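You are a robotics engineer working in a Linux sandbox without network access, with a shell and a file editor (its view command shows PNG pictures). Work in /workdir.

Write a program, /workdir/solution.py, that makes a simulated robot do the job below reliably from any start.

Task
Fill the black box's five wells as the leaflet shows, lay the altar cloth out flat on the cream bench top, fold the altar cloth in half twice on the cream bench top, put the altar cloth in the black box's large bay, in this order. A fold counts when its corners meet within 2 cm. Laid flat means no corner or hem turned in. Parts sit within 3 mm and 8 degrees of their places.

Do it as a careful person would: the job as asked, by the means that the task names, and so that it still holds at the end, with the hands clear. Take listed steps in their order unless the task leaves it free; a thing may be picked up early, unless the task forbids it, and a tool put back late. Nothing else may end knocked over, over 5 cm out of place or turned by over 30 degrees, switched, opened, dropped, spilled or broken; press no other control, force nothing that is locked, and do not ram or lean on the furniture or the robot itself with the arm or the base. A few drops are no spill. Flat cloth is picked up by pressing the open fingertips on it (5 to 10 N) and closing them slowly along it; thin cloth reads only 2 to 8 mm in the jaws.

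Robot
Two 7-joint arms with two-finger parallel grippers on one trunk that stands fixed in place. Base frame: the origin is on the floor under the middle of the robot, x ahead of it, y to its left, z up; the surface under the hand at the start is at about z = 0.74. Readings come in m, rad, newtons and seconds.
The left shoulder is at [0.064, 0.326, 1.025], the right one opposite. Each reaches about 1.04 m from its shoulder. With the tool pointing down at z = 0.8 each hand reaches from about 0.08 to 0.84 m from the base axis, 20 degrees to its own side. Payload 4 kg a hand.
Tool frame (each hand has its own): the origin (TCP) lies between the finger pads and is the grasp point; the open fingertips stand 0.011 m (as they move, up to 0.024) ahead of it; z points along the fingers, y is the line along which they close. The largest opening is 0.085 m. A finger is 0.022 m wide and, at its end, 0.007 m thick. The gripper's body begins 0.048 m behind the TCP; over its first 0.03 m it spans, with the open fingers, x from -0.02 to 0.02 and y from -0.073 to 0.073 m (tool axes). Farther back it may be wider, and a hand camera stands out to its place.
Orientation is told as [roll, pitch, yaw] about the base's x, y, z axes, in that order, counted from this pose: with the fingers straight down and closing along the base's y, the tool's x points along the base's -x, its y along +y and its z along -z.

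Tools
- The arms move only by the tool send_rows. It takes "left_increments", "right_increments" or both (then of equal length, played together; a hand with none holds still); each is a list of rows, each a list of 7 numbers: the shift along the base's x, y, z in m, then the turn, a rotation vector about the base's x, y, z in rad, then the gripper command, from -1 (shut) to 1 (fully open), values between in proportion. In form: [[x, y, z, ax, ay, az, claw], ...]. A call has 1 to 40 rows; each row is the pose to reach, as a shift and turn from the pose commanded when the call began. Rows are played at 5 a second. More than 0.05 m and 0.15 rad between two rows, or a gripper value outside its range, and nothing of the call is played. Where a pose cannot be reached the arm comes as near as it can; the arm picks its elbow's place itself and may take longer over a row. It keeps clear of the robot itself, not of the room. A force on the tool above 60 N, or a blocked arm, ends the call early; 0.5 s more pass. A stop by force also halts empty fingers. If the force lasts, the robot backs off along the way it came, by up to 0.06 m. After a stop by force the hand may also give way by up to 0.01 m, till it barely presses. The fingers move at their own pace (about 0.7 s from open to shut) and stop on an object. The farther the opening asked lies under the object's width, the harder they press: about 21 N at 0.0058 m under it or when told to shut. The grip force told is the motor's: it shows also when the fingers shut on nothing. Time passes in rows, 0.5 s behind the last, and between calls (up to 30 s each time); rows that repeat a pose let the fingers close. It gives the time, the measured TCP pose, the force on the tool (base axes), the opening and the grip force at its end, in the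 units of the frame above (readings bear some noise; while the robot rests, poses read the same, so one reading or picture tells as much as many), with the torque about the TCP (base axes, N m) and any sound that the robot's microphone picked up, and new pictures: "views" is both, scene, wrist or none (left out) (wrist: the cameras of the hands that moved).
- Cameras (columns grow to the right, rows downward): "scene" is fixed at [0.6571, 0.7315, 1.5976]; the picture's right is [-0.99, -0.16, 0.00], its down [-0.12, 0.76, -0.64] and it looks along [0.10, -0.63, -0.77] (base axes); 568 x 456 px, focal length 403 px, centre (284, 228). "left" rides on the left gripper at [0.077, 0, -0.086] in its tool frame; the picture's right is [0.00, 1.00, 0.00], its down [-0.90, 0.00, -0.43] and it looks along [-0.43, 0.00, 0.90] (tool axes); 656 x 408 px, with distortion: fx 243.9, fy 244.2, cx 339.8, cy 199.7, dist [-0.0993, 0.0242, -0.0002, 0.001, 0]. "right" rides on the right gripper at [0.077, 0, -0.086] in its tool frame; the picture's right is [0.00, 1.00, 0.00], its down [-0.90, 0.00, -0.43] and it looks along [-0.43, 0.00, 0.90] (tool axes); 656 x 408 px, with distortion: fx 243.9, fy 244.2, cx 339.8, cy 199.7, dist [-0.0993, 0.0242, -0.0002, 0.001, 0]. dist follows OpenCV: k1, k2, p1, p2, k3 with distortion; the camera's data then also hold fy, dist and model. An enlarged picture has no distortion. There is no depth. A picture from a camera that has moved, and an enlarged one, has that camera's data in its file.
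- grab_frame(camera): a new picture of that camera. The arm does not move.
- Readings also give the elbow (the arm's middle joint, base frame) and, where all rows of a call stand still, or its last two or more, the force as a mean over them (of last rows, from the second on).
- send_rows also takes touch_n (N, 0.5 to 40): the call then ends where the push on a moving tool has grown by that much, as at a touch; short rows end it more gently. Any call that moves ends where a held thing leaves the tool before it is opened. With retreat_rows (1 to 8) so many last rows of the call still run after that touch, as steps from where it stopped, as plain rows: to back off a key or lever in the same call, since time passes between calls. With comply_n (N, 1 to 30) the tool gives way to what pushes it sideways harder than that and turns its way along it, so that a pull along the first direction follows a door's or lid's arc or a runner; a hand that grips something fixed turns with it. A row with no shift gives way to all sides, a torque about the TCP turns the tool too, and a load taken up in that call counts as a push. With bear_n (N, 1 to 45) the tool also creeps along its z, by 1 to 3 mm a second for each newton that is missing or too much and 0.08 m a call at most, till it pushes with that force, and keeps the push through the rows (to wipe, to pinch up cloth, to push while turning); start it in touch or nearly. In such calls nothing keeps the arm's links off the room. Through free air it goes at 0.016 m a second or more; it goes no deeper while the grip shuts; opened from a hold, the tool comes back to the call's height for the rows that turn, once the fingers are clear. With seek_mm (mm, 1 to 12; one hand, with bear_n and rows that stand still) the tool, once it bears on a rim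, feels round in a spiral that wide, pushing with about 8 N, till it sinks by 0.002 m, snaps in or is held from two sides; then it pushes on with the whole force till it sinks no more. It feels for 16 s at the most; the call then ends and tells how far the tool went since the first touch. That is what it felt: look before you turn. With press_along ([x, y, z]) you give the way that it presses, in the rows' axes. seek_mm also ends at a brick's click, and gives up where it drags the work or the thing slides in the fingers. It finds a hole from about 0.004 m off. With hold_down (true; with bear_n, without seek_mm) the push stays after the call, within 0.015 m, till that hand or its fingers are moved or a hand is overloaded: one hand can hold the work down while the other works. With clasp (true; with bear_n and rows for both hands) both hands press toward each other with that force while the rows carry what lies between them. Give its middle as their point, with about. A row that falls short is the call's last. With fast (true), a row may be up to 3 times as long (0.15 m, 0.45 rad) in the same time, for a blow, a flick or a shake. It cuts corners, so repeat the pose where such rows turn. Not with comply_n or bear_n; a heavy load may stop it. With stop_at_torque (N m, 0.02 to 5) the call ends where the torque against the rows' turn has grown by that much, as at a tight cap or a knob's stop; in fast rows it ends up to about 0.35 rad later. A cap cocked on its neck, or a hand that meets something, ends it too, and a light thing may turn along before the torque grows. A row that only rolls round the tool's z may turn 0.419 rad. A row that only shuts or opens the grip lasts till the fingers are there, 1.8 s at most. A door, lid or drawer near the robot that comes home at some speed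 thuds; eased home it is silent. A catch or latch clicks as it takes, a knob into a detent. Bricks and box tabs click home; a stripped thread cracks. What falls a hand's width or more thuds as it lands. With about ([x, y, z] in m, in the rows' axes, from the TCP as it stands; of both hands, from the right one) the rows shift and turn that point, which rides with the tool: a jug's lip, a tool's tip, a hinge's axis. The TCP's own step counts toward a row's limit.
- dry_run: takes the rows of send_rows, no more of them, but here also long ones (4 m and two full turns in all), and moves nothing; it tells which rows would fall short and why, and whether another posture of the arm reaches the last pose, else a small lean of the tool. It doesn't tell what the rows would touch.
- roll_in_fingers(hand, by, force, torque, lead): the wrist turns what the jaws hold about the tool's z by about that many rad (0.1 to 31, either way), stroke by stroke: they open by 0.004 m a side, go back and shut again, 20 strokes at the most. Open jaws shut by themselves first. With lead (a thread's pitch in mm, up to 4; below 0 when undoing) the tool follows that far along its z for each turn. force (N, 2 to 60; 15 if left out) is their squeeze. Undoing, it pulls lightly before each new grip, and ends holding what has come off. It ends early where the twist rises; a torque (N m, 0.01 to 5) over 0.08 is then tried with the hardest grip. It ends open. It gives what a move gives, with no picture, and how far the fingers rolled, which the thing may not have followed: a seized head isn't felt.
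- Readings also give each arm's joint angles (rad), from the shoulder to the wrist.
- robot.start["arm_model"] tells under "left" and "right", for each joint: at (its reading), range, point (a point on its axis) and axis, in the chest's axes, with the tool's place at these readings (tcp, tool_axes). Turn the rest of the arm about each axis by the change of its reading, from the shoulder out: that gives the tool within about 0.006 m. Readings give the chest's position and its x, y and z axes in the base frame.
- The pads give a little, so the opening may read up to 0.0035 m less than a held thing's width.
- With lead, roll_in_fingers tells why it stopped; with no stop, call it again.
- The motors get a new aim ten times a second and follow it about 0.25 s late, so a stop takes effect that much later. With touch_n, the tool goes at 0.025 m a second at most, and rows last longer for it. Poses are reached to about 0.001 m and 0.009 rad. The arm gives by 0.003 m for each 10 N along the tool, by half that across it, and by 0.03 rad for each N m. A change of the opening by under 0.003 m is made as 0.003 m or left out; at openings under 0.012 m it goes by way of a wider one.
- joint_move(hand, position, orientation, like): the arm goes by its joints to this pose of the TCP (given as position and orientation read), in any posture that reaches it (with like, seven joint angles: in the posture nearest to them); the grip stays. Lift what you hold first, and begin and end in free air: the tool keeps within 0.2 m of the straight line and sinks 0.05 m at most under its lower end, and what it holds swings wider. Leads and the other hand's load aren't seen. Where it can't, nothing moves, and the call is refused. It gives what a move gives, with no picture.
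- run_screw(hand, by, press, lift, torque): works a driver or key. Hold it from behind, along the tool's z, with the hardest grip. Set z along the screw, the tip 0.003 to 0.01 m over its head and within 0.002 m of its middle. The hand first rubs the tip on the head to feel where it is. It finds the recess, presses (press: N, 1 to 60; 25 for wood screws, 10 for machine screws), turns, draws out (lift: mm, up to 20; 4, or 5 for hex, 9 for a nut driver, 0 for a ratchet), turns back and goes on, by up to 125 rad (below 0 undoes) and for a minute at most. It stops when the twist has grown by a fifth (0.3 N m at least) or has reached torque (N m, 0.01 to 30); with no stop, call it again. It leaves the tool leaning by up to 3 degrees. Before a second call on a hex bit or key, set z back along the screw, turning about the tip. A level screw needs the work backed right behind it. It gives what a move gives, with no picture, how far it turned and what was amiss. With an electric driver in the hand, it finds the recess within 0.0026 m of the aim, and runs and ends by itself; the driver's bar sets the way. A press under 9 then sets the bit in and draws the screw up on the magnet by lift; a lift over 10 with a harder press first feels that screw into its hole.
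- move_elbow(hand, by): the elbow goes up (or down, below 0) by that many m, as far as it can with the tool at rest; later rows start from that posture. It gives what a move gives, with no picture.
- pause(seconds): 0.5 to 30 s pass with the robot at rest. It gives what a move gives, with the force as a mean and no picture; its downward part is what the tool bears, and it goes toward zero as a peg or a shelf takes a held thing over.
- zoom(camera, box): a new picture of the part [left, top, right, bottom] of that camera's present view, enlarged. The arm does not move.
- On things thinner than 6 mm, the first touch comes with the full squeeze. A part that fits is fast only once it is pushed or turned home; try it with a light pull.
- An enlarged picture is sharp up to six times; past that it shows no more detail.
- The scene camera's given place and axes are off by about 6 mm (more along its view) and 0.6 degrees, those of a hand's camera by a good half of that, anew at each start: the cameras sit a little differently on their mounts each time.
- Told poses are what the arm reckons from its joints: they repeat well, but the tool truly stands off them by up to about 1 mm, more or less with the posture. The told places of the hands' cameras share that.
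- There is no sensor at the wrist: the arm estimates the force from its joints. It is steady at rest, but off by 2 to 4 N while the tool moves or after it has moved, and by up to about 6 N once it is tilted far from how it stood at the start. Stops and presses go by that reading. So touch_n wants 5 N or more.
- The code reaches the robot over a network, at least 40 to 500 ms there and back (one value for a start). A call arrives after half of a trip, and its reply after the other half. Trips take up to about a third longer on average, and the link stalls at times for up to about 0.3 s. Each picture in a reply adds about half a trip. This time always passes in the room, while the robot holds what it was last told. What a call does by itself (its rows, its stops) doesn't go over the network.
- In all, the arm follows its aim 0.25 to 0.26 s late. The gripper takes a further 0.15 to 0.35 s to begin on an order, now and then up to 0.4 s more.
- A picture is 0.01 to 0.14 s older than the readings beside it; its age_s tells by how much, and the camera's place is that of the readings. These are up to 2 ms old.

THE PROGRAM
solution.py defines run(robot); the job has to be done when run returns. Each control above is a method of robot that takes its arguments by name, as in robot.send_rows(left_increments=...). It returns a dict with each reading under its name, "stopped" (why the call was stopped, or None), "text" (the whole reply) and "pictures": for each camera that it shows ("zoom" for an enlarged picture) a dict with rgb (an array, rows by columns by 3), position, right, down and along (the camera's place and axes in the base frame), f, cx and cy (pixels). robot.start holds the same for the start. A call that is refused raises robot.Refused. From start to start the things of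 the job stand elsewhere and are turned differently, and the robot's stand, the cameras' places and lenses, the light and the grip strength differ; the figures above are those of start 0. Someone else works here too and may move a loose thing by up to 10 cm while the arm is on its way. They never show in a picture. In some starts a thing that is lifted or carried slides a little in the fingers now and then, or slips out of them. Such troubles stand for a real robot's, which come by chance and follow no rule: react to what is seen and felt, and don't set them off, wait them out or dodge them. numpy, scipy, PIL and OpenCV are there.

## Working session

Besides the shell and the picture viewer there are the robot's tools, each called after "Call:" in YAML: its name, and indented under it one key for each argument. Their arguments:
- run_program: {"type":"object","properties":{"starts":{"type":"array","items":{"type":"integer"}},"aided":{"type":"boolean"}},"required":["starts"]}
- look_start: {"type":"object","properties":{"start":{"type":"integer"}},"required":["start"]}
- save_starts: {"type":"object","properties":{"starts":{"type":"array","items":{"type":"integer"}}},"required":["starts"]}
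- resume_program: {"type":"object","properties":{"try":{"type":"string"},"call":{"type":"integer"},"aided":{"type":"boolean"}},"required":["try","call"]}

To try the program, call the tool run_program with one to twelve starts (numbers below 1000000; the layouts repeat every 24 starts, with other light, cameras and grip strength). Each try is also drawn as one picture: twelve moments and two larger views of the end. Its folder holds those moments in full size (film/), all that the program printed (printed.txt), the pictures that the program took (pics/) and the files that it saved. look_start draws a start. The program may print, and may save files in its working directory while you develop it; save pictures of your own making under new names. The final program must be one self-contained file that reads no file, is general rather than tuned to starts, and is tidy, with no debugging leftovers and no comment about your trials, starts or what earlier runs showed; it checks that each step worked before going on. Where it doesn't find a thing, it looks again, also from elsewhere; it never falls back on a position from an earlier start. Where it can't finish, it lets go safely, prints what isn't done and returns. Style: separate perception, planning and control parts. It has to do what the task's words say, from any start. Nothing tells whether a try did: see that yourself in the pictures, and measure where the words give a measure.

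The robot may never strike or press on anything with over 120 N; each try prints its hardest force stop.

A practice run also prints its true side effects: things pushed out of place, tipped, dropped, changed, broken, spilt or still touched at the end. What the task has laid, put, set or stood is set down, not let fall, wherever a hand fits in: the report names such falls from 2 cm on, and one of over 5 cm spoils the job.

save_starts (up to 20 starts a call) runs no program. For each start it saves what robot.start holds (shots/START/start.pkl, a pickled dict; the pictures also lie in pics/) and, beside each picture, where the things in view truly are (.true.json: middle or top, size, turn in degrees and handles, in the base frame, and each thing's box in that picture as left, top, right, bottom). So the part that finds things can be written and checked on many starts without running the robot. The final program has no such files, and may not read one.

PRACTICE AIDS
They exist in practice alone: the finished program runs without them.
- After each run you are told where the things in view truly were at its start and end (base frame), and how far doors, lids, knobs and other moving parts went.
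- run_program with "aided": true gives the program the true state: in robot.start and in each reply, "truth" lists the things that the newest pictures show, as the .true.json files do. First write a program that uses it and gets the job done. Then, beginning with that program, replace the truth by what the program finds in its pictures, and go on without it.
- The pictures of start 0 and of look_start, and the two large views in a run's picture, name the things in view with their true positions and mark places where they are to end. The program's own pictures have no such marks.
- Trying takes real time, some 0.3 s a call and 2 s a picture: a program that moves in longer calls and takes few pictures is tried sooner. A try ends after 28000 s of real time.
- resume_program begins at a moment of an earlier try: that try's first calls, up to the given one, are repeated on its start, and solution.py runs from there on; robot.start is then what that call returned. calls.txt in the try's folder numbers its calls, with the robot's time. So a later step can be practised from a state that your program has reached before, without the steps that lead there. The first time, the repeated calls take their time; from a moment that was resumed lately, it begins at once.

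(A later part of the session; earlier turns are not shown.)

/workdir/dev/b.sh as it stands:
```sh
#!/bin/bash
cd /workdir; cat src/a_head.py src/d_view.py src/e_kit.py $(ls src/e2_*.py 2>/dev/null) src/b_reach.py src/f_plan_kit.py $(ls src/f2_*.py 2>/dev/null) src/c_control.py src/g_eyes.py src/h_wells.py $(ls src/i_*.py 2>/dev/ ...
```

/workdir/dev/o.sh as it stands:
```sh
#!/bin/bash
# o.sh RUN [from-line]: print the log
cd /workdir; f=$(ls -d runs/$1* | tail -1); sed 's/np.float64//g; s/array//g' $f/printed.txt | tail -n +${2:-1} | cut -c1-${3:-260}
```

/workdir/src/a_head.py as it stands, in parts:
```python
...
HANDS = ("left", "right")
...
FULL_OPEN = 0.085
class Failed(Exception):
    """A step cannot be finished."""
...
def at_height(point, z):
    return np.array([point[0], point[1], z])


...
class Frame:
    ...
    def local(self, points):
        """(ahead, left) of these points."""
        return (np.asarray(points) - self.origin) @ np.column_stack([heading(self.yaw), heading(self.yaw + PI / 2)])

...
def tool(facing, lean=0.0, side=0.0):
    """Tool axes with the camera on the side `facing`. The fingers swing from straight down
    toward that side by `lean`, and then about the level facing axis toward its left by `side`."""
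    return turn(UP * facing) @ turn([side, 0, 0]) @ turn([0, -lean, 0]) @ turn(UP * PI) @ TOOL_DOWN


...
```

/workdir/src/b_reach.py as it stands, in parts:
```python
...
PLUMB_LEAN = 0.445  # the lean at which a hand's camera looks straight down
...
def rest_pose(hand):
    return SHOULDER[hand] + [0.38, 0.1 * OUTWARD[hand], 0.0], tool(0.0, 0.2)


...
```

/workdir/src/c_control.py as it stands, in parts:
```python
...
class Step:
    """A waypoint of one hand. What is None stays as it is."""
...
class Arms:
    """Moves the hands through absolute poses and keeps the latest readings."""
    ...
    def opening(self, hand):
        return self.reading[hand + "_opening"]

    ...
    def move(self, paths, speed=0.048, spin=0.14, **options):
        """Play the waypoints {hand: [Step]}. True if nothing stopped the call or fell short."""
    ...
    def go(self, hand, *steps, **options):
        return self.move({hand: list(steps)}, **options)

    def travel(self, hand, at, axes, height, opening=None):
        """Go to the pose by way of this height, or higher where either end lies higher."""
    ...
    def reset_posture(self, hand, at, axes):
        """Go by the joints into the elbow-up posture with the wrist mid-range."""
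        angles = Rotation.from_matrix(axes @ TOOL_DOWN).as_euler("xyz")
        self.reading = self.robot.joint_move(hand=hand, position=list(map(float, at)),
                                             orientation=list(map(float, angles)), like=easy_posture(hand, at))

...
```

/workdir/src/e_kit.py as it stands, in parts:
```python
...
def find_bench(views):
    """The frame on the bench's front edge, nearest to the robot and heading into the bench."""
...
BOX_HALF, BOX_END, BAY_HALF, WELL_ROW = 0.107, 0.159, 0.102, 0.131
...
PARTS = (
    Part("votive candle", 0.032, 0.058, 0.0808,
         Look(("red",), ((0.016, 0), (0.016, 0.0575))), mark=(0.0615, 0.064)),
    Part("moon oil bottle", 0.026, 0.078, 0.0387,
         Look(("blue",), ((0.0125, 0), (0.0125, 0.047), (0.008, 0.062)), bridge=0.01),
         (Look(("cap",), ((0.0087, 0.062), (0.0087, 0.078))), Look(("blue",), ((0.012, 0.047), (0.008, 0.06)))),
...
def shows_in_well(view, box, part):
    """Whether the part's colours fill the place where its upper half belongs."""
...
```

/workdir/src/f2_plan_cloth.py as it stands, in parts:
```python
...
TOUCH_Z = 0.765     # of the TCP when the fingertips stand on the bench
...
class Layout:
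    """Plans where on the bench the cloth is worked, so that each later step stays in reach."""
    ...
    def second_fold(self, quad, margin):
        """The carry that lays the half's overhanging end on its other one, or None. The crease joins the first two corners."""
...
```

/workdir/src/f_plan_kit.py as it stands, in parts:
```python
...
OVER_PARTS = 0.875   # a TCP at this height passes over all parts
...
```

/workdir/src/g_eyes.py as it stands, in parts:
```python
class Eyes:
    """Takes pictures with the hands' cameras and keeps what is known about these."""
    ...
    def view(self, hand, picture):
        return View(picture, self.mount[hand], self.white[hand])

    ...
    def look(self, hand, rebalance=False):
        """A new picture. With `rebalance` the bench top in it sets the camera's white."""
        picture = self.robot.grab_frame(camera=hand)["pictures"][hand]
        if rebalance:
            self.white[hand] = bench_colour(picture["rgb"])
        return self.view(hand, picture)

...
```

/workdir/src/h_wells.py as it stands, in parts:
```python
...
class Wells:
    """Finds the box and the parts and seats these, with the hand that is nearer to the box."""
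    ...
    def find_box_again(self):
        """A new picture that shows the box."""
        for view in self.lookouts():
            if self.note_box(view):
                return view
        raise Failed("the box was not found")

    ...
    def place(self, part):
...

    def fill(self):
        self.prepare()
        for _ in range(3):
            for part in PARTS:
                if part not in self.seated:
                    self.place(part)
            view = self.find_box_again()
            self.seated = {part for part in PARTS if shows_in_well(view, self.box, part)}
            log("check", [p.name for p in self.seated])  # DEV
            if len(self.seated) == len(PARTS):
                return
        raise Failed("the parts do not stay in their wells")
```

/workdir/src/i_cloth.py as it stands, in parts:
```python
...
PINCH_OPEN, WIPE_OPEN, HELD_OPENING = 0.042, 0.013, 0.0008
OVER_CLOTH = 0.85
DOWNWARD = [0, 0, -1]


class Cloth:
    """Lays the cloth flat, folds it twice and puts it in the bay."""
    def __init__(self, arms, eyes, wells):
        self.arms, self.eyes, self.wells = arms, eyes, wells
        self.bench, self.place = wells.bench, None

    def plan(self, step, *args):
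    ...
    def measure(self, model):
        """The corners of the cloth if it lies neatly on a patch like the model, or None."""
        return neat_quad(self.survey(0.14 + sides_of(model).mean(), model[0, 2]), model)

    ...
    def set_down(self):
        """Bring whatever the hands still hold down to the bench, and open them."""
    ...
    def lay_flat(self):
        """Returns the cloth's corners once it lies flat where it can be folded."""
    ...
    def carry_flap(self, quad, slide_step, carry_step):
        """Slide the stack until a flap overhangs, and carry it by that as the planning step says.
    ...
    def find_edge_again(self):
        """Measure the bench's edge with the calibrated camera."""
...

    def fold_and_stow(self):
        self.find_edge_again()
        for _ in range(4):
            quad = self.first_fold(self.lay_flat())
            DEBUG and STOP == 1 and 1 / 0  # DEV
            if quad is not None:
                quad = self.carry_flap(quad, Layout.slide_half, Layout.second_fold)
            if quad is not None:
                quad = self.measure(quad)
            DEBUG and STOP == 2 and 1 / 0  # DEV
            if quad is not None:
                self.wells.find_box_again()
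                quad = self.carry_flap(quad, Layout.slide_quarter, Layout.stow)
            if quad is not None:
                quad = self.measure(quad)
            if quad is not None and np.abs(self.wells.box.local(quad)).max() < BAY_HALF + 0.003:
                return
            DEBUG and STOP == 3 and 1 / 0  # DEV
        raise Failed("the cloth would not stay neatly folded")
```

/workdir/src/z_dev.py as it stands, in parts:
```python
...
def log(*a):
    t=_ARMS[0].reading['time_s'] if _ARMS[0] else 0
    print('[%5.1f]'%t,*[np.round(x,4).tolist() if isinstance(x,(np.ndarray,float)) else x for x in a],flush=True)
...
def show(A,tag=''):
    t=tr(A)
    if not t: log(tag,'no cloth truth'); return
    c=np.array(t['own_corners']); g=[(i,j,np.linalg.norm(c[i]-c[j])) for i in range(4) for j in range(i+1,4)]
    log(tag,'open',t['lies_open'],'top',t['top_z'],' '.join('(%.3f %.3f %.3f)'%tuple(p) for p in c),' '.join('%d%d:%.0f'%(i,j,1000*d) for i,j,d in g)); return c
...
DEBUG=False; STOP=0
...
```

```bash
cd /workdir; dev/o.sh 072 1 230
```

```text
[201.3] edge Frame(origin=([0.54, 0.  , 0.  ]), yaw=(0.0)) Frame(origin=([0.53959963, 0.00291655, 0.        ]), yaw=(0.005404974470026387))
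[204.3] survey [0.7206, 0.145, 0.742] area 0.9783 sure 1.0
[204.3]  open 1.0 top 0.749 (0.566 0.305 0.741) (0.564 -0.010 0.741) (0.874 -0.014 0.741) (0.882 0.297 0.741) 01:315 02:443 03:316 12:310 13:442 23:311
[204.3] flat? True [0.3156, 0.3125, 0.3154, 0.3168] 0.0062 [([0.878, 0.297], -2.37, (0.91)), ([0.566, 0.303], -0.8, (0.99)), ([0.565, -0.01], 0.77, (0.51)), ([0.874, -0.011], 2.35, (0.65))]
[204.3] fold 1 {'right': ([0.7225, 0.0115], 1.56, (0.35)), 'left': ([0.7258, 0.274], -1.58, (0.35))} Frame(origin=([0.57559911, 0.00311113, 0.74      ]), yaw=(0.005404974470026387))
[209.1] lies on 362 [0.0018, 0.0032, 0.0059]
[221.0] pinch {'right': [0.002, 0.0009, 0.0031, 0.0023, (9.3)], 'left': [0.0007, -0.0002, 0.0023, 0.0027, (9.1)]}
[222.3] eased [0.0023, 0.0027]
[222.3]  open 0.86 top 0.766 (0.588 0.302 0.741) (0.598 -0.010 0.741) (0.860 -0.015 0.741) (0.861 0.300 0.741) 01:312 02:418 03:273 12:262 13:407 23:315
[224.8] hang open 0.1 top 0.929 (0.769 0.164 0.770) (0.775 -0.147 0.771) (0.788 -0.147 0.771) (0.789 0.160 0.771) 01:311 02:312 03:20 12:13 13:307 23:307
[228.8] laid open 0.49 top 0.766 (0.710 0.164 0.743) (0.713 -0.150 0.748) (0.713 -0.154 0.750) (0.714 0.159 0.744) 01:314 02:318 03:6 12:4 13:309 23:313
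[232.0] released open 0.52 top 0.751 (0.709 0.164 0.743) (0.714 -0.149 0.748) (0.713 -0.153 0.751) (0.713 0.159 0.744) 01:313 02:317 03:6 12:5 13:308 23:312
[236.6] survey [0.638, 0.0039, 0.745] area 0.4888 sure 1.0
[236.6]  open 0.52 top 0.751 (0.709 0.164 0.743) (0.714 -0.149 0.748) (0.713 -0.153 0.751) (0.713 0.159 0.744) 01:313 02:317 03:6 12:5 13:308 23:312
[236.6] neat? [0.3086, 0.1574, 0.3167, 0.1596] 0.0046 [[0.5525, 0.1577], [0.562, -0.1507], [0.7194, -0.1536], [0.712, 0.1631]]
[236.6] carry second_fold None [[0.0137, 0.1548], [0.0216, -0.1538], [0.1789, -0.1575], [0.1733, 0.1592]]
[249.9] slid left [0.0003, 0.0008, -0.0073] [-0.4, -0.4, 4.8]
[251.0] slid open 0.51 top 0.751 (0.519 0.083 0.733) (0.827 0.077 0.748) (0.831 0.077 0.751) (0.523 0.086 0.740) 01:308 02:313 03:9 12:5 13:304 23:308
[255.0] survey [0.6756, 0.005, 0.745] area 0.4778 sure 0.8272
[255.0]  open 0.51 top 0.751 (0.519 0.083 0.733) (0.827 0.077 0.748) (0.831 0.077 0.751) (0.523 0.086 0.740) 01:308 02:313 03:9 12:5 13:304 23:308
[255.0] fit [0.6738, 0.0047, -0.0106] [0.0017, 0.0027, 0.0034]
[255.0] carry second_fold left [[-0.0224, -0.0771], [0.2862, -0.0792], [0.2949, 0.078], [-0.0218, 0.0825]]
[266.6] flap left 0.0023 [0.7, -1.2, 3.6] [0.935, 1.045, -0.124, 2.054, 2.096, 1.068, -1.461]
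[266.6]  open 0.51 top 0.762 (0.514 0.081 0.745) (0.827 0.077 0.748) (0.831 0.077 0.751) (0.518 0.083 0.745) 01:313 02:317 03:4 12:5 13:309 23:313
[269.6] lifted True 0.0023 [0.257, 0.958, -0.728, 1.072, 0.85, 1.129, 0.578]
[269.6]  open 0.3 top 0.894 (0.620 0.052 0.876) (0.827 0.077 0.748) (0.831 0.077 0.751) (0.626 0.064 0.875) 01:245 02:247 03:13 12:5 13:238 23:240
[272.5] laid True 0.0023 [-0.8, -2.0, 2.5] [0.321, 1.264, -0.611, 0.73, 0.932, 0.988, 0.705]
[272.5]  open 0.27 top 0.784 (0.754 0.068 0.774) (0.827 0.077 0.748) (0.831 0.077 0.751) (0.805 0.080 0.777) 01:78 02:81 03:52 12:5 13:37 23:37
[280.0] left open 0.26 top 0.757 (0.826 0.082 0.748) (0.828 0.079 0.744) (0.831 0.078 0.747) (0.828 0.083 0.747) 01:5 02:6 03:2 12:4 13:5 23:6
[283.1] survey [0.7524, 0.0045, 0.748] area 0.2434 sure 1.0
[283.1]  open 0.26 top 0.757 (0.826 0.082 0.748) (0.828 0.079 0.744) (0.831 0.078 0.747) (0.828 0.083 0.747) 01:5 02:6 03:2 12:4 13:5 23:6
[283.1] neat? [0.1573, 0.1603, 0.1556, 0.1568] 0.0034 [[0.8298, 0.0836], [0.6726, 0.084], [0.6762, -0.0763], [0.8318, -0.0731]]
[286.1] carry stow None [[0.2907, 0.0791], [0.1334, 0.0804], [0.1362, -0.0799], [0.2918, -0.0776]]
[300.4] slid left [0.0005, 0.0002, -0.0053] [0.1, 0.0, 7.1]
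[301.4] slid open 0.27 top 0.756 (0.503 0.000 0.735) (0.507 0.006 0.726) (0.504 0.007 0.727) (0.501 0.001 0.733) 01:12 02:11 03:3 12:3 13:10 23:9
[305.0] survey [0.6095, 0.0061, 0.748] area 0.2421 sure 0.8046
[305.0]  open 0.27 top 0.756 (0.503 0.000 0.735) (0.507 0.006 0.726) (0.504 0.007 0.727) (0.501 0.001 0.733) 01:12 02:11 03:3 12:3 13:10 23:9
[305.0] fit [0.609, 0.006, 0.0386] [0.0013, 0.0025, 0.004]
[305.0] carry stow right [[-0.041, -0.0006], [0.0719, -0.11], [0.1805, 0.0079], [0.0663, 0.1136]]
[315.9] flap right 0.0047 [5.4, -0.7, 6.9] [1.157, 1.04, 0.175, 2.066, 2.149, 0.866, -1.628]
[315.9]  open 0.27 top 0.771 (0.505 0.001 0.771) (0.507 0.006 0.765) (0.504 0.008 0.768) (0.503 0.002 0.770) 01:8 02:8 03:2 12:5 13:8 23:6
[323.2] lifted True 0.0043 [-0.269, 1.058, -0.81, 0.527, 0.433, 1.347, 2.215]
[323.2]  open 0.11 top 1.01 (0.811 -0.313 1.010) (0.808 -0.311 1.005) (0.805 -0.308 1.008) (0.810 -0.314 1.010) 01:6 02:8 03:1 12:5 13:6 23:8
[323.2] BOX MOVED Frame(origin=([ 0.77116989, -0.34955731,  0.745     ]), yaw=(-1.6188468179189386)) Frame(origin=([ 0.77215218, -0.35132392,  0.745     ]), yaw=(-1.620838337025734))
[323.2] box seen Frame(origin=([ 0.77215218, -0.35132392,  0.745     ]), yaw=(-1.620838337025734))
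[328.0] laid True 0.0043 [2.2, 0.3, 2.2] [-0.525, 1.11, -0.74, 1.164, 0.543, 0.862, 2.178]
[328.0]  open 0.24 top 0.803 (0.726 -0.394 0.802) (0.722 -0.392 0.798) (0.719 -0.389 0.800) (0.724 -0.395 0.803) 01:6 02:9 03:2 12:5 13:6 23:8
[337.4] left open 0.27 top 0.76 (0.697 -0.419 0.752) (0.690 -0.421 0.748) (0.690 -0.420 0.749) (0.695 -0.421 0.750) 01:8 02:8 03:3 12:1 13:5 23:5
[340.3] survey [0.7743, -0.3502, 0.753] area 0.247 sure 0.0
[340.3]  open 0.27 top 0.76 (0.697 -0.419 0.752) (0.690 -0.421 0.748) (0.690 -0.420 0.749) (0.695 -0.421 0.750) 01:8 02:8 03:3 12:1 13:5 23:5
[340.3] neat? [0.1586, 0.1625, 0.1586, 0.1625] 0.0052 [[0.6878, -0.425], [0.8459, -0.4384], [0.8596, -0.2764], [0.7016, -0.263]]
[340.3] DONE
[340.3] end open 0.27 top 0.76 (0.697 -0.419 0.752) (0.690 -0.421 0.748) (0.690 -0.420 0.749) (0.695 -0.421 0.750) 01:8 02:8 03:3 12:1 13:5 23:5
[340.3] cpu 3.441 real 544.4811
```

View /workdir/runs/072_start3/film.png

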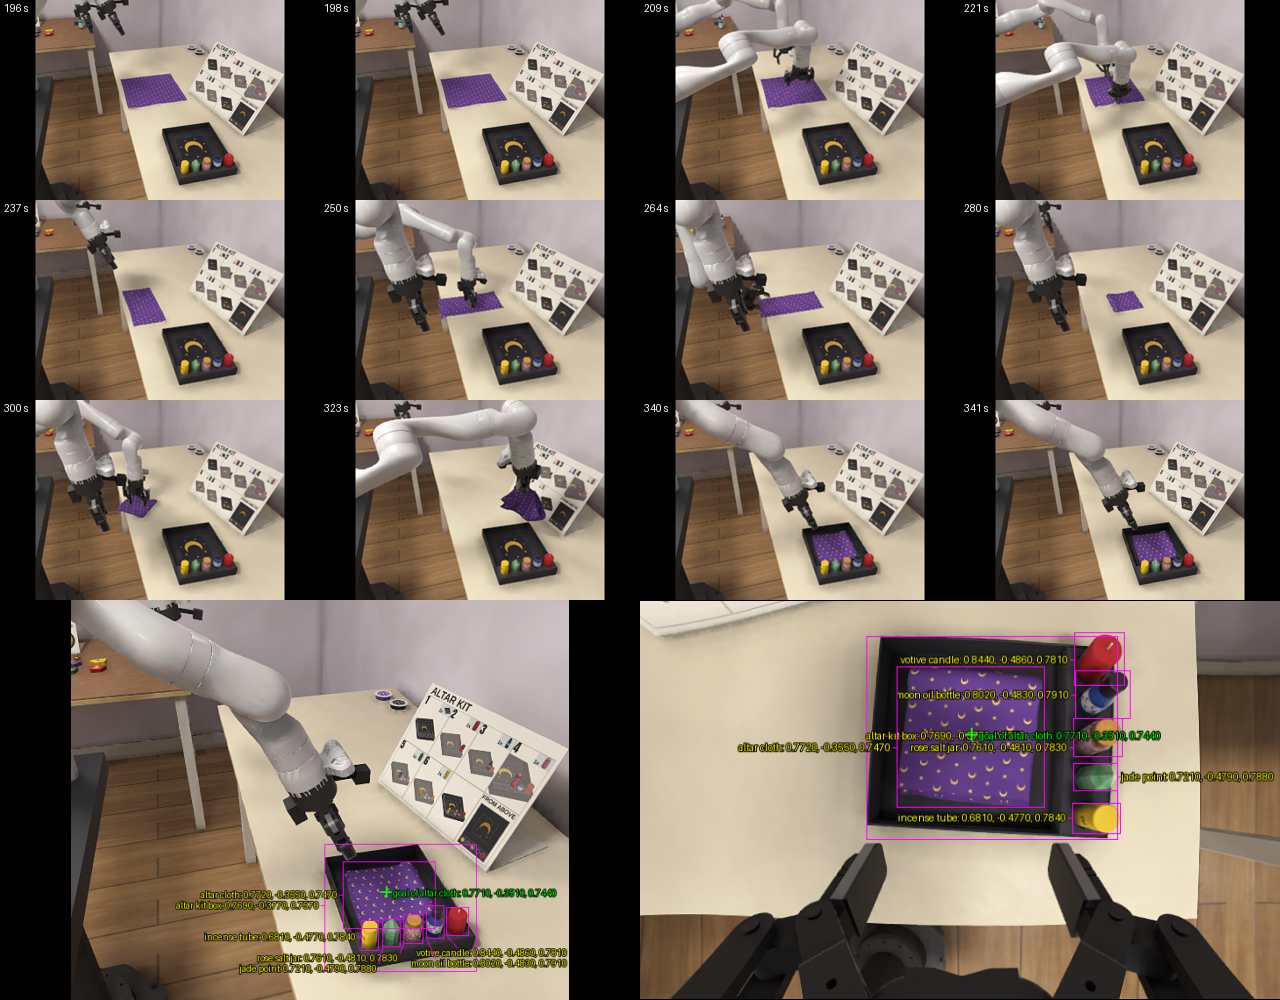

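```bash
cd /workdir; cat > src/j_run.py <<'E'


# ======================================================================================
# The job
# ======================================================================================

def look_for_bench(arms, eyes):
    """The bench's frame, from the first pictures or else from looks ahead."""
    bench = find_bench([eyes.view(hand, eyes.lens[hand]) for hand in HANDS])
    for hand in HANDS:
        arms.reset_posture(hand, *rest_pose(hand))
    for lean, facing in ((PLUMB_LEAN, 0.0), (0.8, 0.5), (0.8, -0.5)):
        if not bench:
            arms.move({hand: [Step(rest_pose(hand)[0], tool(facing, lean))] for hand in HANDS})
            bench = find_bench([eyes.look(hand, rebalance=True) for hand in HANDS])
    if not bench:
        raise Failed("the bench was not found")
    return bench


def withdraw(arms):
    """Set down what the hands still hold, open them and bring them clear."""
    for hand in HANDS:
        if arms.asked[hand] < 0.01 and arms.opening(hand) > HELD_OPENING:
            arms.go(hand, Step(at_height(arms.place(hand), TOUCH_Z)), touch_n=7)
            arms.go(hand, Step(opening=min(FULL_OPEN, arms.opening(hand) + 0.02), rows=3))
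        arms.travel(hand, *rest_pose(hand), OVER_PARTS, FULL_OPEN)


def run(robot):
    arms = Arms(robot)
    _ARMS[0] = arms  # DEV
    eyes, wells, cloth = Eyes(robot, arms), None, None
    try:
        wells = Wells(arms, eyes, look_for_bench(arms, eyes))
        wells.fill()
        cloth = Cloth(arms, eyes, wells)
        cloth.fold_and_stow()
    except (Failed, robot.Refused) as trouble:
        print("Stopped:", trouble)
    if cloth:
        cloth.set_down()
    withdraw(arms)
    undone = [f"seat the {part.name}" for part in PARTS if not wells or part not in wells.seated]
    undone += CLOTH_STEPS[cloth.done if cloth else 0:]
    print("Not done: " + "; ".join(undone) if undone else "The job is done.")
    show(arms, "end"); log("cpu", _time.process_time(), "real", _time.time() - _T0)  # DEV
E
python3 - <<'E'
s=open('/workdir/src/i_cloth.py').read()
s=s.replace('''DOWNWARD = [0, 0, -1]
''','''DOWNWARD = [0, 0, -1]
CLOTH_STEPS = ("lay the cloth flat", "fold it once", "fold it again", "put it in the bay")
''')
s=s.replace('''        self.bench, self.place = wells.bench, None
''','''        self.bench, self.place, self.done = wells.bench, None, 0
''')
i=s.index("    def fold_and_stow")
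s=s[:i]+'''    def second_fold(self, half):
        """Returns the quarter's corners if it lies neatly, or None."""
        patch = self.carry_flap(half, Layout.slide_half, Layout.second_fold)
        return None if patch is None else self.measure(patch)

    def stow(self, quarter):
        """Returns the quarter's corners if it lies neatly in the bay, or None."""
        self.wells.find_box_again()
        patch = self.carry_flap(quarter, Layout.slide_quarter, Layout.stow)
        quad = None if patch is None else self.measure(patch)
        return quad if quad is not None and np.abs(self.wells.box.local(quad)).max() < BAY_HALF + 0.003 else None

    def fold_and_stow(self):
        """Go through the steps, and begin anew whenever one has not come out well."""
        self.find_edge_again()
        for _ in range(4):
            self.done = 0
            quad = self.lay_flat()
            for step in (self.first_fold, self.second_fold, self.stow):
                self.done += 1
                DEBUG and STOP == self.done - 1 and 1 / 0  # DEV
                quad = step(quad)
                if quad is None:
                    break
            else:
                self.done += 1
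                return self.wells.check(self.eyes.look(self.wells.hand))
            log("AGAIN after", self.done)  # DEV
        raise Failed("the cloth would not stay neatly folded")
'''
open('/workdir/src/i_cloth.py','w').write(s)
s=open('/workdir/src/h_wells.py').read()
s=s.replace('''    def fill(self):
''','''    def check(self, view):
        """Note which parts the picture shows in their wells."""
        self.seated = {part for part in PARTS if shows_in_well(view, self.box, part)}
        log("check", [p.name for p in self.seated])  # DEV

    def fill(self):
''')
s=s.replace('''            view = self.find_box_again()
            self.seated = {part for part in PARTS if shows_in_well(view, self.box, part)}
            log("check", [p.name for p in self.seated])  # DEV
''','''            self.check(self.find_box_again())
''')
open('/workdir/src/h_wells.py','w').write(s)
E
sed -i 's#\$(ls src/i_\*.py 2>/dev/null)#src/i_cloth.py src/j_run.py#' dev/b.sh; echo "" > dev/full.py; dev/b.sh full
```

```text
(no output)
```

Call:
run_program:
  starts: [8]
  aided: true

```text
start 8: the program ran to its end; ended at 580 s after 259 calls; force stops 0; side effects: none; picture: runs/073_start8/film.png
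truly, at the start (base frame, m): altar kit box middle [0.735, -0.328, 0.757], turned -110.0 degrees; votive candle middle [0.531, -0.289, 0.769], turned -89.0 degrees; moon oil bottle middle [0.663, -0.066, 0.779], turned -89.0 degrees; rose salt jar middle [0.534, -0.389, 0.771], turned -90.0 degrees; jade point middle [0.549, -0.215, 0.776], turned -67.0 degrees; incense tube middle [0.543, -0.345, 0.772], turned -92.0 degrees; altar cloth middle [0.677, 0.399, 0.761], its own corners [[0.578, 0.473, 0.742], [0.596, 0.325, 0.741], [0.648, 0.278, 0.741], [0.799, 0.43, 0.741]], 33% lying open; cream bench top top [0.85, 0.1, 0.74], turned 180.0 degrees; black box's large bay top [0.743, -0.303, 0.744], turned 160.0 degrees
truly, at the end (base frame, m): altar kit box middle [0.734, -0.329, 0.757], turned -110.0 degrees; votive candle middle [0.775, -0.455, 0.781], turned -89.0 degrees; moon oil bottle middle [0.736, -0.441, 0.791], turned -89.0 degrees; rose salt jar middle [0.697, -0.427, 0.783], turned -163.0 degrees; jade point middle [0.658, -0.413, 0.788], turned -80.0 degrees; incense tube middle [0.621, -0.4, 0.784], turned -93.0 degrees; altar cloth middle [0.743, -0.301, 0.748], its own corners [[0.65, -0.347, 0.749], [0.657, -0.328, 0.751], [0.652, -0.351, 0.75], [0.649, -0.342, 0.75]], 27% lying open; cream bench top top [0.85, 0.1, 0.74], turned 180.0 degrees; black box's large bay top [0.743, -0.304, 0.744], turned 160.0 degrees
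5 -0.011 0.746) (0.787 -0.009 0.741) (0.773 -0.015 0.741) 01:15 02:9 03:10 12:23 13:10 23:15
[518.4] neat? [0.157, 0.1544, 0.1606, 0.1643] 0.0054 [[0.7878, -0.0133], [0.7782, 0.1435], [0.6238, 0.1392], [0.6237, -0.0214]]
[522.0] carry stow None [[0.2996, -0.0117], [0.2897, 0.145], [0.1354, 0.1404], [0.1356, -0.0201]]
[537.0] slid left [0.0006, -0.0002, -0.0056] [-0.9, -0.6, 6.7]
[538.4] slid open 0.27 top 0.767 (0.456 0.064 0.736) (0.462 0.076 0.744) (0.449 0.061 0.735) (0.455 0.073 0.737) 01:16 02:8 03:9 12:22 13:10 23:14
[543.2] survey [0.5571, 0.063, 0.748] area 0.2542 sure 0.7937
[543.2]  open 0.27 top 0.767 (0.456 0.064 0.736) (0.462 0.076 0.744) (0.449 0.061 0.735) (0.455 0.073 0.737) 01:16 02:8 03:9 12:22 13:10 23:14
[543.2] fit [0.5583, 0.0631, -0.0387] [0.0018, 0.0035, 0.0046]
[543.2] carry stow right [[-0.043, 0.0662], [0.0664, -0.0463], [0.1807, 0.0575], [0.0761, 0.1793]]
[554.4] flap right 0.0048 [2.9, 1.5, 7.1] [1.459, 1.077, 0.325, 1.892, 1.641, 0.705, -1.374]
[554.4]  open 0.26 top 0.771 (0.459 0.065 0.763) (0.461 0.080 0.766) (0.452 0.061 0.771) (0.457 0.074 0.765) 01:15 02:11 03:9 12:22 13:7 23:15
[560.6] lifted True 0.0044 [-0.255, 0.894, -0.684, 0.869, 0.428, 1.093, 1.791]
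[560.6]  open 0.12 top 1.01 (0.790 -0.282 1.000) (0.786 -0.266 1.001) (0.790 -0.285 1.010) (0.786 -0.273 1.002) 01:17 02:10 03:10 12:21 13:7 23:15
[560.6] box seen Frame(origin=array([ 0.74187243, -0.30458195,  0.745     ]), yaw=np.float64(-1.9150258920959895))
[565.3] laid True 0.0044 [0.8, 3.5, 2.0] [-0.391, 0.949, -0.578, 1.461, 0.553, 0.609, 1.674]
[565.3]  open 0.25 top 0.801 (0.685 -0.333 0.792) (0.681 -0.316 0.792) (0.686 -0.336 0.801) (0.681 -0.324 0.794) 01:17 02:10 03:10 12:22 13:8 23:15
[573.4] left open 0.27 top 0.764 (0.650 -0.347 0.749) (0.657 -0.328 0.751) (0.652 -0.351 0.750) (0.649 -0.342 0.750) 01:20 02:5 03:5 12:24 13:16 23:9
[575.5] survey [0.7444, -0.3004, 0.753] area 0.2528 sure 0.0
[575.5]  open 0.27 top 0.764 (0.650 -0.347 0.749) (0.657 -0.328 0.751) (0.652 -0.351 0.750) (0.649 -0.342 0.750) 01:20 02:5 03:5 12:24 13:16 23:9
[575.5] neat? [0.1644, 0.1661, 0.1644, 0.1661] 0.008 [[0.6406, -0.3502], [0.7946, -0.4078], [0.8527, -0.2522], [0.6988, -0.1947]]
[575.5] check ['jade point', 'rose salt jar', 'votive candle', 'incense tube', 'moon oil bottle']
The job is done.
[580.0] end open 0.27 top 0.764 (0.650 -0.347 0.749) (0.657 -0.328 0.751) (0.652 -0.351 0.750) (0.649 -0.342 0.750) 01:20 02:5 03:5 12:24 13:16 23:9
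[580.0] cpu 13.8451 real 1449.5682
```

```bash
cd /workdir; dev/o.sh 073 1 250 | awk '/edge/{f=1} f' | head -120
```

```text
[149.4] edge Frame(origin=([ 0.48811224, -0.00081611,  0.        ]), yaw=(-0.0016719752660138334)) Frame(origin=([ 0.48815978, -0.00096429,  0.        ]), yaw=(-0.001975361021049031))
[152.5] survey [0.6837, 0.3871, 0.742] area 0.3307 sure 1.0
[152.5]  open 0.33 top 0.812 (0.578 0.473 0.742) (0.596 0.325 0.741) (0.648 0.278 0.741) (0.799 0.430 0.741) 01:149 02:207 03:225 12:70 13:229 23:214
[152.5] flat? False [0.9814, 0.7509, 0.1549, 0.1838] 0.0744 [([0.755, 0.451], -1.57, (0.61)), ([0.577, 0.471], -0.53, (0.14)), ([0.595, 0.326], 1.35, (0.98)), ([0.648, 0.278], 0.8, (0.98)), ([0.799, 0.353], 3.04, (0.67)), ([0.797, 0.428], -2.76, (0.7
[152.5] wipe {'left': ([0.667, 0.298], [0.652, 0.115])}
[164.7] wiped {'left': [0.0011, 0.002, 0.0034, -0.1, 2.1, 7.7]}
[164.7]  open 0.67 top 0.785 (0.589 0.494 0.741) (0.520 0.342 0.741) (0.645 0.090 0.741) (0.848 0.319 0.741) 01:167 02:408 03:313 12:281 13:329 23:306
[169.7] survey [0.6753, 0.3034, 0.742] area 0.645 sure 1.0
[169.7]  open 0.68 top 0.786 (0.589 0.494 0.741) (0.520 0.342 0.741) (0.643 0.094 0.741) (0.848 0.319 0.741) 01:167 02:404 03:313 12:277 13:329 23:304
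[169.7] flat? False [0.2959, 0.3098, 0.3077, 0.2777] 0.1165 [([0.588, 0.49], -1.16, (0.98)), ([0.522, 0.34], 0.22, (0.81)), ([0.643, 0.095], 1.31, (0.91)), ([0.845, 0.316], -3.08, (0.88))]
[169.7] wipe {'left': ([0.549, 0.347], [0.529, 0.142]), 'right': ([0.65, 0.122], [0.814, 0.141])}
[180.5] wiped {'left': [0.0017, 0.0011, 0.0022, 0.7, 4.3, 5.4], 'right': [-0.0018, 0.0034, 0.0047, -6.3, 1.4, 7.5]}
[180.5]  open 0.81 top 0.766 (0.530 0.416 0.741) (0.556 0.116 0.741) (0.842 0.131 0.753) (0.841 0.359 0.741) 01:301 02:423 03:316 12:287 13:375 23:228
[184.3] survey [0.6722, 0.2585, 0.742] area 0.8275 sure 1.0
[184.3]  open 0.84 top 0.766 (0.527 0.414 0.741) (0.552 0.111 0.741) (0.819 0.098 0.741) (0.839 0.361 0.741) 01:304 02:430 03:316 12:267 13:381 23:264
[184.3] flat? False [0.3027, 0.2649, 0.3057, 0.3038] 0.0411 [([0.835, 0.359], -2.61, (0.85)), ([0.529, 0.411], -0.87, (1.0)), ([0.549, 0.113], 1.57, (0.88)), ([0.817, 0.1], 2.16, (0.91))]
[184.3] wipe {'left': ([0.549, 0.141], [0.529, 0.097]), 'right': ([0.802, 0.123], [0.814, 0.096])}
[195.7] wiped {'left': [0.0024, 0.0003, 0.0019, 0.9, 1.8, 5.4], 'right': [-0.0026, 0.0063, 0.0014, -6.0, 6.3, 8.9]}
[195.7]  open 0.91 top 0.758 (0.504 0.373 0.741) (0.536 0.079 0.741) (0.830 0.082 0.741) (0.818 0.376 0.741) 01:296 02:437 03:314 12:294 13:410 23:294
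[199.6] survey [0.669, 0.2327, 0.742] area 0.8829 sure 1.0
[199.6]  open 0.92 top 0.764 (0.504 0.371 0.741) (0.557 0.072 0.741) (0.823 0.070 0.741) (0.817 0.377 0.741) 01:304 02:439 03:313 12:266 13:401 23:307
[199.6] flat? False [0.3128, 0.2915, 0.3029, 0.3118] 0.0434 [([0.815, 0.374], -2.36, (0.94)), ([0.504, 0.368], -0.72, (1.0)), ([0.556, 0.073], 1.64, (0.74)), ([0.822, 0.072], 2.17, (0.98))]
[199.6] wipe {'left': ([0.554, 0.101], [0.529, 0.082]), 'right': ([0.806, 0.095], [0.814, 0.081])}
[211.4] wiped {'left': [0.0022, -0.0009, 0.0024, 0.7, -0.1, 5.4], 'right': [-0.0025, 0.0057, 0.0018, -2.4, 5.5, 9.0]}
[211.4]  open 0.9 top 0.758 (0.499 0.354 0.741) (0.534 0.062 0.741) (0.830 0.070 0.741) (0.811 0.364 0.741) 01:294 02:436 03:312 12:296 13:410 23:295
[215.0] survey [0.6662, 0.2176, 0.742] area 0.8812 sure 1.0
[215.0]  open 0.9 top 0.765 (0.498 0.352 0.741) (0.562 0.056 0.741) (0.824 0.060 0.741) (0.811 0.365 0.741) 01:303 02:438 03:313 12:262 13:397 23:305
[215.0] flat? False [0.3072, 0.2863, 0.3048, 0.3104] 0.0401 [([0.808, 0.363], -2.34, (0.88)), ([0.5, 0.35], -0.73, (1.0)), ([0.561, 0.057], 1.69, (0.77)), ([0.823, 0.061], 2.26, (0.88))]
[220.0] corner right Corner(point=([0.56101182, 0.05700554, 0.742     ]), inward=1.6879213155297683, merit=(0.771235608493411)) Corner(point=([0.56110368, 0.05641356, 0.742     ]), inward=1.654440674675007, merit=(0.7473486517401488))
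[233.0] pinch {'right': [0.0028, 0.0011, 0.0032, 0.0032, (8.8)]}
[234.4] eased [0.0032]
[234.4]  open 0.87 top 0.769 (0.493 0.350 0.741) (0.566 0.057 0.741) (0.798 0.045 0.741) (0.809 0.357 0.741) 01:302 02:431 03:316 12:232 13:386 23:312
[234.4] corner left Corner(point=([0.49959652, 0.35027107, 0.742     ]), inward=-0.728397066144068, merit=(0.9964448257510784)) Corner(point=([0.49562556, 0.34747405, 0.742     ]), inward=-0.7155425976005203, merit=(0.9951010845086589))
[247.6] pinch {'left': [0.0011, -0.0006, 0.0027, 0.0027, (9.0)]}
[249.0] eased [0.0027]
[249.0]  open 0.79 top 0.768 (0.490 0.330 0.762) (0.560 0.061 0.752) (0.798 0.048 0.741) (0.790 0.364 0.741) 01:278 02:418 03:303 12:239 13:381 23:316
[252.9] stretched 0.2379 [([ 0.6, -5.2,  1.8]), ([-1.4,  4.3, -1.6])] [0.0027, 0.0036]
[252.9]  open 0.69 top 0.855 (0.489 0.327 0.847) (0.548 0.067 0.829) (0.768 0.049 0.741) (0.759 0.358 0.741) 01:267 02:408 03:292 12:238 13:370 23:309
[256.7] hang open 0.16 top 1.073 (0.807 0.155 1.044) (0.838 -0.112 1.042) (0.832 -0.118 0.807) (0.879 0.134 0.777) 01:269 02:362 03:277 12:235 13:364 23:258
[260.8] laid open 0.76 top 0.771 (0.508 0.155 0.756) (0.540 -0.113 0.753) (0.765 -0.145 0.741) (0.811 0.141 0.741) 01:270 02:395 03:304 12:228 13:372 23:290
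[264.2] released open 0.81 top 0.772 (0.505 0.171 0.741) (0.528 -0.112 0.756) (0.760 -0.145 0.741) (0.812 0.140 0.741) 01:284 02:406 03:309 12:235 13:380 23:290
[266.8] survey [0.658, 0.0184, 0.742] area 0.7881 sure 1.0
[266.8]  open 0.81 top 0.772 (0.505 0.171 0.741) (0.528 -0.112 0.756) (0.760 -0.145 0.741) (0.812 0.140 0.741) 01:284 02:406 03:309 12:235 13:380 23:290
[266.8] flat? False [0.2985, 0.2849, 0.2964, 0.277] 0.0202 [([0.809, 0.138], -2.47, (0.89)), ([0.506, 0.169], -0.73, (0.67)), ([0.527, -0.115], 1.37, (0.9))]
[271.6] corner left Corner(point=([0.50608718, 0.16920118, 0.742     ]), inward=-0.7318325343801729, merit=(0.6681989640368319)) Corner(point=([0.50716862, 0.16941041, 0.742     ]), inward=-0.7299031321550675, merit=(0.5566738234471509))
[279.8] pinch {'left': [0.0016, -0.0013, 0.0023, 0.0027, (8.7)]}
[281.2] eased [0.0027]
[281.2]  open 0.79 top 0.772 (0.506 0.172 0.746) (0.517 -0.107 0.754) (0.761 -0.145 0.741) (0.801 0.147 0.741) 01:279 02:407 03:296 12:247 13:381 23:295
[281.2] corner right Corner(point=([ 0.52688794, -0.11491397,  0.742     ]), inward=1.3672968363459277, merit=(0.9033852246911142)) Corner(point=([ 0.51408187, -0.10940934,  0.742     ]), inward=1.2596746576634565, merit=(0.9542279813948168))
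[289.8] pinch {'right': [0.0015, 0.0016, 0.0024, 0.0027, (9.3)]}
[291.3] eased [0.0027]
[291.3]  open 0.74 top 0.769 (0.505 0.172 0.746) (0.513 -0.107 0.747) (0.761 -0.135 0.741) (0.804 0.136 0.741) 01:279 02:400 03:301 12:250 13:379 23:274
[295.3] stretched 0.2285 [([-1.6, -1.7,  0.8]), ([-0.2,  6.4,  0.7])] [0.0027, 0.0027]
[295.3]  open 0.62 top 0.855 (0.509 0.178 0.835) (0.511 -0.096 0.848) (0.735 -0.100 0.741) (0.773 0.134 0.741) 01:274 02:370 03:284 12:248 13:365 23:237
[299.1] hang open 0.15 top 1.074 (0.824 0.172 1.038) (0.823 -0.104 1.054) (0.829 -0.079 0.813) (0.813 0.147 0.824) 01:276 02:337 03:216 12:242 13:341 23:227
[303.2] laid open 0.7 top 0.767 (0.516 0.172 0.746) (0.518 -0.105 0.757) (0.794 -0.102 0.741) (0.792 0.146 0.741) 01:277 02:390 03:277 12:276 13:372 23:248
[305.4] released open 0.76 top 0.764 (0.517 0.175 0.741) (0.521 -0.121 0.755) (0.795 -0.102 0.741) (0.792 0.146 0.741) 01:296 02:392 03:277 12:275 13:381 23:248
[308.8] survey [0.6556, 0.0109, 0.742] area 0.7406 sure 1.0
[308.8]  open 0.76 top 0.764 (0.517 0.175 0.741) (0.521 -0.121 0.755) (0.795 -0.102 0.741) (0.792 0.146 0.741) 01:296 02:392 03:277 12:275 13:381 23:248
[308.8] flat? False [0.292, 0.281, 0.2724, 0.2903] 0.0276 [([0.79, 0.144], -2.37, (0.94)), ([0.517, 0.172], -1.06, (0.64)), ([0.519, -0.125], 1.23, (0.99)), ([0.796, -0.135], 2.36, (0.96))]
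[308.8] wipe {'left': ([0.77, 0.124], [0.814, 0.171]), 'right': ([0.777, -0.115], [0.813, -0.114])}
[319.4] wiped {'left': [-0.0005, -0.0061, 0.0021, -3.8, -6.5, 7.7], 'right': [-0.0017, 0.0037, 0.0023, -2.6, 3.7, 8.8]}
[319.4]  open 0.88 top 0.755 (0.524 0.189 0.741) (0.550 -0.113 0.754) (0.827 -0.072 0.741) (0.837 0.172 0.741) 01:303 02:400 03:313 12:280 13:405 23:244
[323.2] survey [0.6769, 0.0454, 0.742] area 0.8523 sure 1.0
[323.2]  open 0.88 top 0.755 (0.523 0.189 0.741) (0.553 -0.112 0.754) (0.831 -0.056 0.741) (0.836 0.179 0.741) 01:303 02:394 03:313 12:284 13:406 23:235
[323.2] flat? False [0.2987, 0.2744, 0.3087, 0.3097] 0.0302 [([0.834, 0.176], -2.48, (0.91)), ([0.524, 0.188], -0.83, (0.97)), ([0.55, -0.114], 1.38, (1.0)), ([0.831, -0.094], 2.31, (0.8))]
[323.2] wipe {'right': ([0.555, -0.086], [0.529, -0.098]), 'left': ([0.543, 0.167], [0.529, 0.186])}
[333.7] wiped {'right': [0.0025, 0.0018, 0.0019, 1.8, 3.3, 4.9], 'left': [0.0014, -0.0022, 0.0025, -1.0, -2.0, 6.8]}
[333.7]  open 0.88 top 0.764 (0.509 0.207 0.741) (0.526 -0.111 0.741) (0.812 -0.053 0.741) (0.826 0.178 0.741) 01:318 02:399 03:318 12:292 13:417 23:231
[337.2] survey [0.6599, 0.054, 0.742] area 0.8522 sure 1.0
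[337.2]  open 0.88 top 0.766 (0.509 0.205 0.741) (0.526 -0.107 0.742) (0.809 -0.052 0.741) (0.825 0.179 0.741) 01:312 02:395 03:317 12:288 13:414 23:232
[337.2] flat? False [0.3198, 0.2942, 0.2729, 0.3145] 0.0319 [([0.823, 0.177], -2.51, (0.91)), ([0.509, 0.203], -0.81, (0.98)), ([0.524, -0.107], 1.14, (0.71)), ([0.808, -0.089], 2.27, (0.8))]
[342.4] corner right Corner(point=([ 0.52439172, -0.10680266,  0.742     ]), inward=1.1396071225483697, merit=(0.7091058984253327)) Corner(point=([ 0.52490615, -0.10720045,  0.742     ]), inward=1.1451002370317476, merit=(0.8156876268609418))
[351.1] pinch {'right': [0.0023, 0.0008, 0.0027, 0.0027, (7.7)]}
[352.6] eased [0.0024]
[352.6]  open 0.83 top 0.767 (0.502 0.195 0.741) (0.534 -0.097 0.760) (0.801 -0.059 0.741) (0.819 0.175 0.741) 01:294 02:392 03:318 12:270 13:394 23:235
[352.6] corner left Corner(point=([0.50851788, 0.20347298, 0.742     ]), inward=-0.8093236199772277, merit=(0.9761255942293554)) Corner(point=([0.50386017, 0.19358345, 0.742     ]), inward=-0.7747168277721387, merit=(0.9753121670219904))
[365.5] pinch {'left': [0.0006, -0.0021, 0.0025, 0.0036, (9.2)]}
[366.9] eased [0.0032]
[366.9]  open 0.76 top 0.766 (0.499 0.170 0.764) (0.534 -0.096 0.759) (0.799 -0.053 0.741) (0.798 0.183 0.741) 01:268 02:375 03:300 12:269 13:385 23:236
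[370.3] stretched 0.2416 [([-0.9, -2.5,  2.1]), ([-1.4,  5.7, -0.6])] [0.0032, 0.0027]
[370.3]  open 0.67 top 0.853 (0.499 0.169 0.849) (0.529 -0.092 0.846) (0.764 -0.052 0.741) (0.771 0.181 0.741) 01:263 02:362 03:293 12:260 13:380 23:233
[373.7] hang open 0.16 top 1.073 (0.808 0.154 1.048) (0.827 -0.111 1.053) (0.864 -0.104 0.808) (0.881 0.137 0.778) 01:266 02:357 03:280 12:248 13:374 23:243
[377.8] laid open 0.77 top 0.777 (0.509 0.157 0.758) (0.528 -0.112 0.755) (0.786 -0.129 0.742) (0.812 0.152 0.741) 01:270 02:398 03:304 12:259 13:388 23:282
[380.2] released open 0.81 top 0.777 (0.505 0.174 0.741) (0.529 -0.119 0.755) (0.785 -0.129 0.742) (0.813 0.151 0.741) 01:294 02:413 03:309 12:257 13:392 23:281
[382.9] survey [0.661, 0.0237, 0.742] area 0.8018 sure 1.0
[382.9]  open 0.81 top 0.777 (0.505 0.174 0.741) (0.529 -0.119 0.755) (0.785 -0.129 0.742) (0.813 0.151 0.741) 01:294 02:413 03:309 12:257 13:392 23:281
[382.9] flat? False [0.2977, 0.2954, 0.283, 0.2969] 0.0286 [([0.81, 0.149], -2.48, (0.92)), ([0.506, 0.173], -0.7, (0.88)), ([0.528, -0.123], 1.22, (0.94)), ([0.811, -0.127], 2.36, (0.47))]
[382.9] wipe {'left': ([0.788, 0.132], [0.814, 0.171]), 'right': ([0.538, -0.097], [0.528, -0.113])}
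[393.2] wiped {'left': [0.0006, -0.002, 0.0021, -2.8, -1.6, 8.2], 'right': [0.0025, 0.0004, 0.0024, 0.9, 3.3, 7.4]}
[393.2]  open 0.9 top 0.776 (0.523 0.181 0.741) (0.512 -0.127 0.741) (0.787 -0.103 0.744) (0.837 0.188 0.741) 01:308 02:388 03:314 12:276 13:453 23:295
[397.0] survey [0.6647, 0.0341, 0.742] area 0.8712 sure 1.0
[397.0]  open 0.89 top 0.777 (0.523 0.181 0.741) (0.509 -0.128 0.741) (0.784 -0.105 0.741) (0.831 0.181 0.741) 01:309 02:387 03:308 12:276 13:446 23:290
[397.0] flat? False [0.3021, 0.3169, 0.3066, 0.3124] 0.0524 [([0.828, 0.179], -2.41, (0.8)), ([0.523, 0.179], -0.81, (0.98)), ([0.508, -0.128], 0.75, (0.63)), ([0.782, -0.104], 1.27, (0.33))]
[397.0] wipe {'right': ([0.79, -0.077], [0.813, -0.114]), 'left': ([0.543, 0.158], [0.529, 0.171])}
[408.3] wiped {'right': [0.0013, 0.004, 0.0024, -1.1, 6.5, 9.3], 'left': [0.0014, -0.0013, 0.0027, -0.3, -1.7, 5.9]}
[408.3]  open 0.92 top 0.76 (0.511 0.194 0.741) (0.521 -0.122 0.741) (0.817 -0.151 0.745) (0.827 0.158 0.741) 01:316 02:461 03:318 12:297 13:415 23:309
[411.7] survey [0.6738, 0.0181, 0.742] area 0.8843 sure 1.0
[411.7]  open 0.91 top 0.761 (0.524 0.182 0.741) (0.521 -0.122 0.741) (0.814 -0.155 0.742) (0.831 0.156 0.741) 01:304 02:445 03:308 12:295 13:416 23:311
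[411.7] flat? False [0.3025, 0.3161, 0.3079, 0.3087] 0.0313 [([0.828, 0.153], -2.45, (0.88)), ([0.524, 0.181], -0.87, (0.81)), ([0.52, -0.121], 0.76, (0.58)), ([0.811, -0.155], 2.1, (0.86))]
[416.4] corner right Corner(point=([ 0.51950012, -0.12140447,  0.742     ]), inward=0.7627147742148596, merit=(0.5845514362195197)) Corner(point=([ 0.81212968, -0.15501578,  0.742     ]), inward=2.1135870034299673, merit=(0.8620755125558275))
[420.3] survey [0.6741, 0.0185, 0.742] area 0.8846 sure 1.0
[420.3]  open 0.91 top 0.761 (0.524 0.182 0.741) (0.521 -0.122 0.741) (0.814 -0.155 0.742) (0.831 0.156 0.741) 01:304 02:445 03:308 12:295 13:416 23:311
[420.3] flat? False [0.3028, 0.3164, 0.3083, 0.3094] 0.0317 [([0.829, 0.154], -2.45, (0.92)), ([0.524, 0.181], -0.85, (0.79)), ([0.521, -0.122], 0.79, (0.59)), ([0.812, -0.154], 2.12, (0.87))]
[420.3] wipe {'left': ([0.808, 0.136], [0.814, 0.171]), 'right': ([0.542, 0.16], [0.529, 0.171])}
[431.1] wiped {'left': [0.0003, -0.0018, 0.0024, -4.7, -2.0, 7.8], 'right': [0.0049, -0.0008, 0.0017, 3.8, -1.6, 5.5]}
[431.1]  open 1.0 top 0.748 (0.518 0.188 0.741) (0.524 -0.118 0.741) (0.831 -0.123 0.748) (0.837 0.190 0.741) 01:306 02:441 03:319 12:307 13:439 23:313
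[435.6] survey [0.6768, 0.0351, 0.742] area 0.9684 sure 1.0
[435.6]  open 1.0 top 0.748 (0.516 0.189 0.741) (0.524 -0.118 0.741) (0.831 -0.121 0.748) (0.832 0.191 0.741) 01:307 02:442 03:316 12:307 13:436 23:312
[435.6] flat? True [0.3137, 0.314, 0.3185, 0.3121] 0.009 [([0.829, 0.189], -2.37, (0.92)), ([0.516, 0.187], -0.76, (0.83)), ([0.524, -0.118], 0.78, (0.59)), ([0.832, -0.123], 2.34, (0.95))]
[435.6] fold 1 {'right': ([0.6791, -0.0975], 1.59, (0.35)), 'left': ([0.6748, 0.1635], -1.55, (0.35))} Frame(origin=([0.52427823, 0.05896448, 0.74      ]), yaw=(-0.001975361021049031))
[441.5] lies on 356 [0.0022, 0.0054, 0.0073]
[454.5] pinch {'right': [-0.0001, 0.002, 0.0023, 0.0024, (9.0)], 'left': [0.002, 0.0001, 0.0025, 0.0024, (8.0)]}
[455.9] eased [0.0024, 0.0024]
[455.9]  open 0.87 top 0.765 (0.541 0.193 0.741) (0.545 -0.118 0.741) (0.813 -0.120 0.747) (0.810 0.192 0.741) 01:311 02:415 03:269 12:268 13:408 23:312
[459.0] hang open 0.11 top 0.927 (0.710 0.218 0.772) (0.707 -0.091 0.772) (0.732 -0.096 0.773) (0.727 0.212 0.769) 01:309 02:315 03:18 12:26 13:304 23:308
[462.6] laid open 0.49 top 0.766 (0.655 0.219 0.746) (0.656 -0.093 0.747) (0.659 -0.098 0.751) (0.663 0.214 0.745) 01:312 02:317 03:9 12:7 13:307 23:312
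[465.9] released open 0.51 top 0.757 (0.655 0.219 0.746) (0.656 -0.093 0.747) (0.659 -0.097 0.751) (0.663 0.214 0.745) 01:312 02:316 03:9 12:6 13:307 23:311
[469.9] survey [0.5855, 0.0602, 0.745] area 0.4874 sure 1.0
[469.9]  open 0.51 top 0.757 (0.655 0.219 0.746) (0.656 -0.093 0.747) (0.659 -0.097 0.751) (0.663 0.214 0.745) 01:312 02:316 03:9 12:6 13:307 23:311
```

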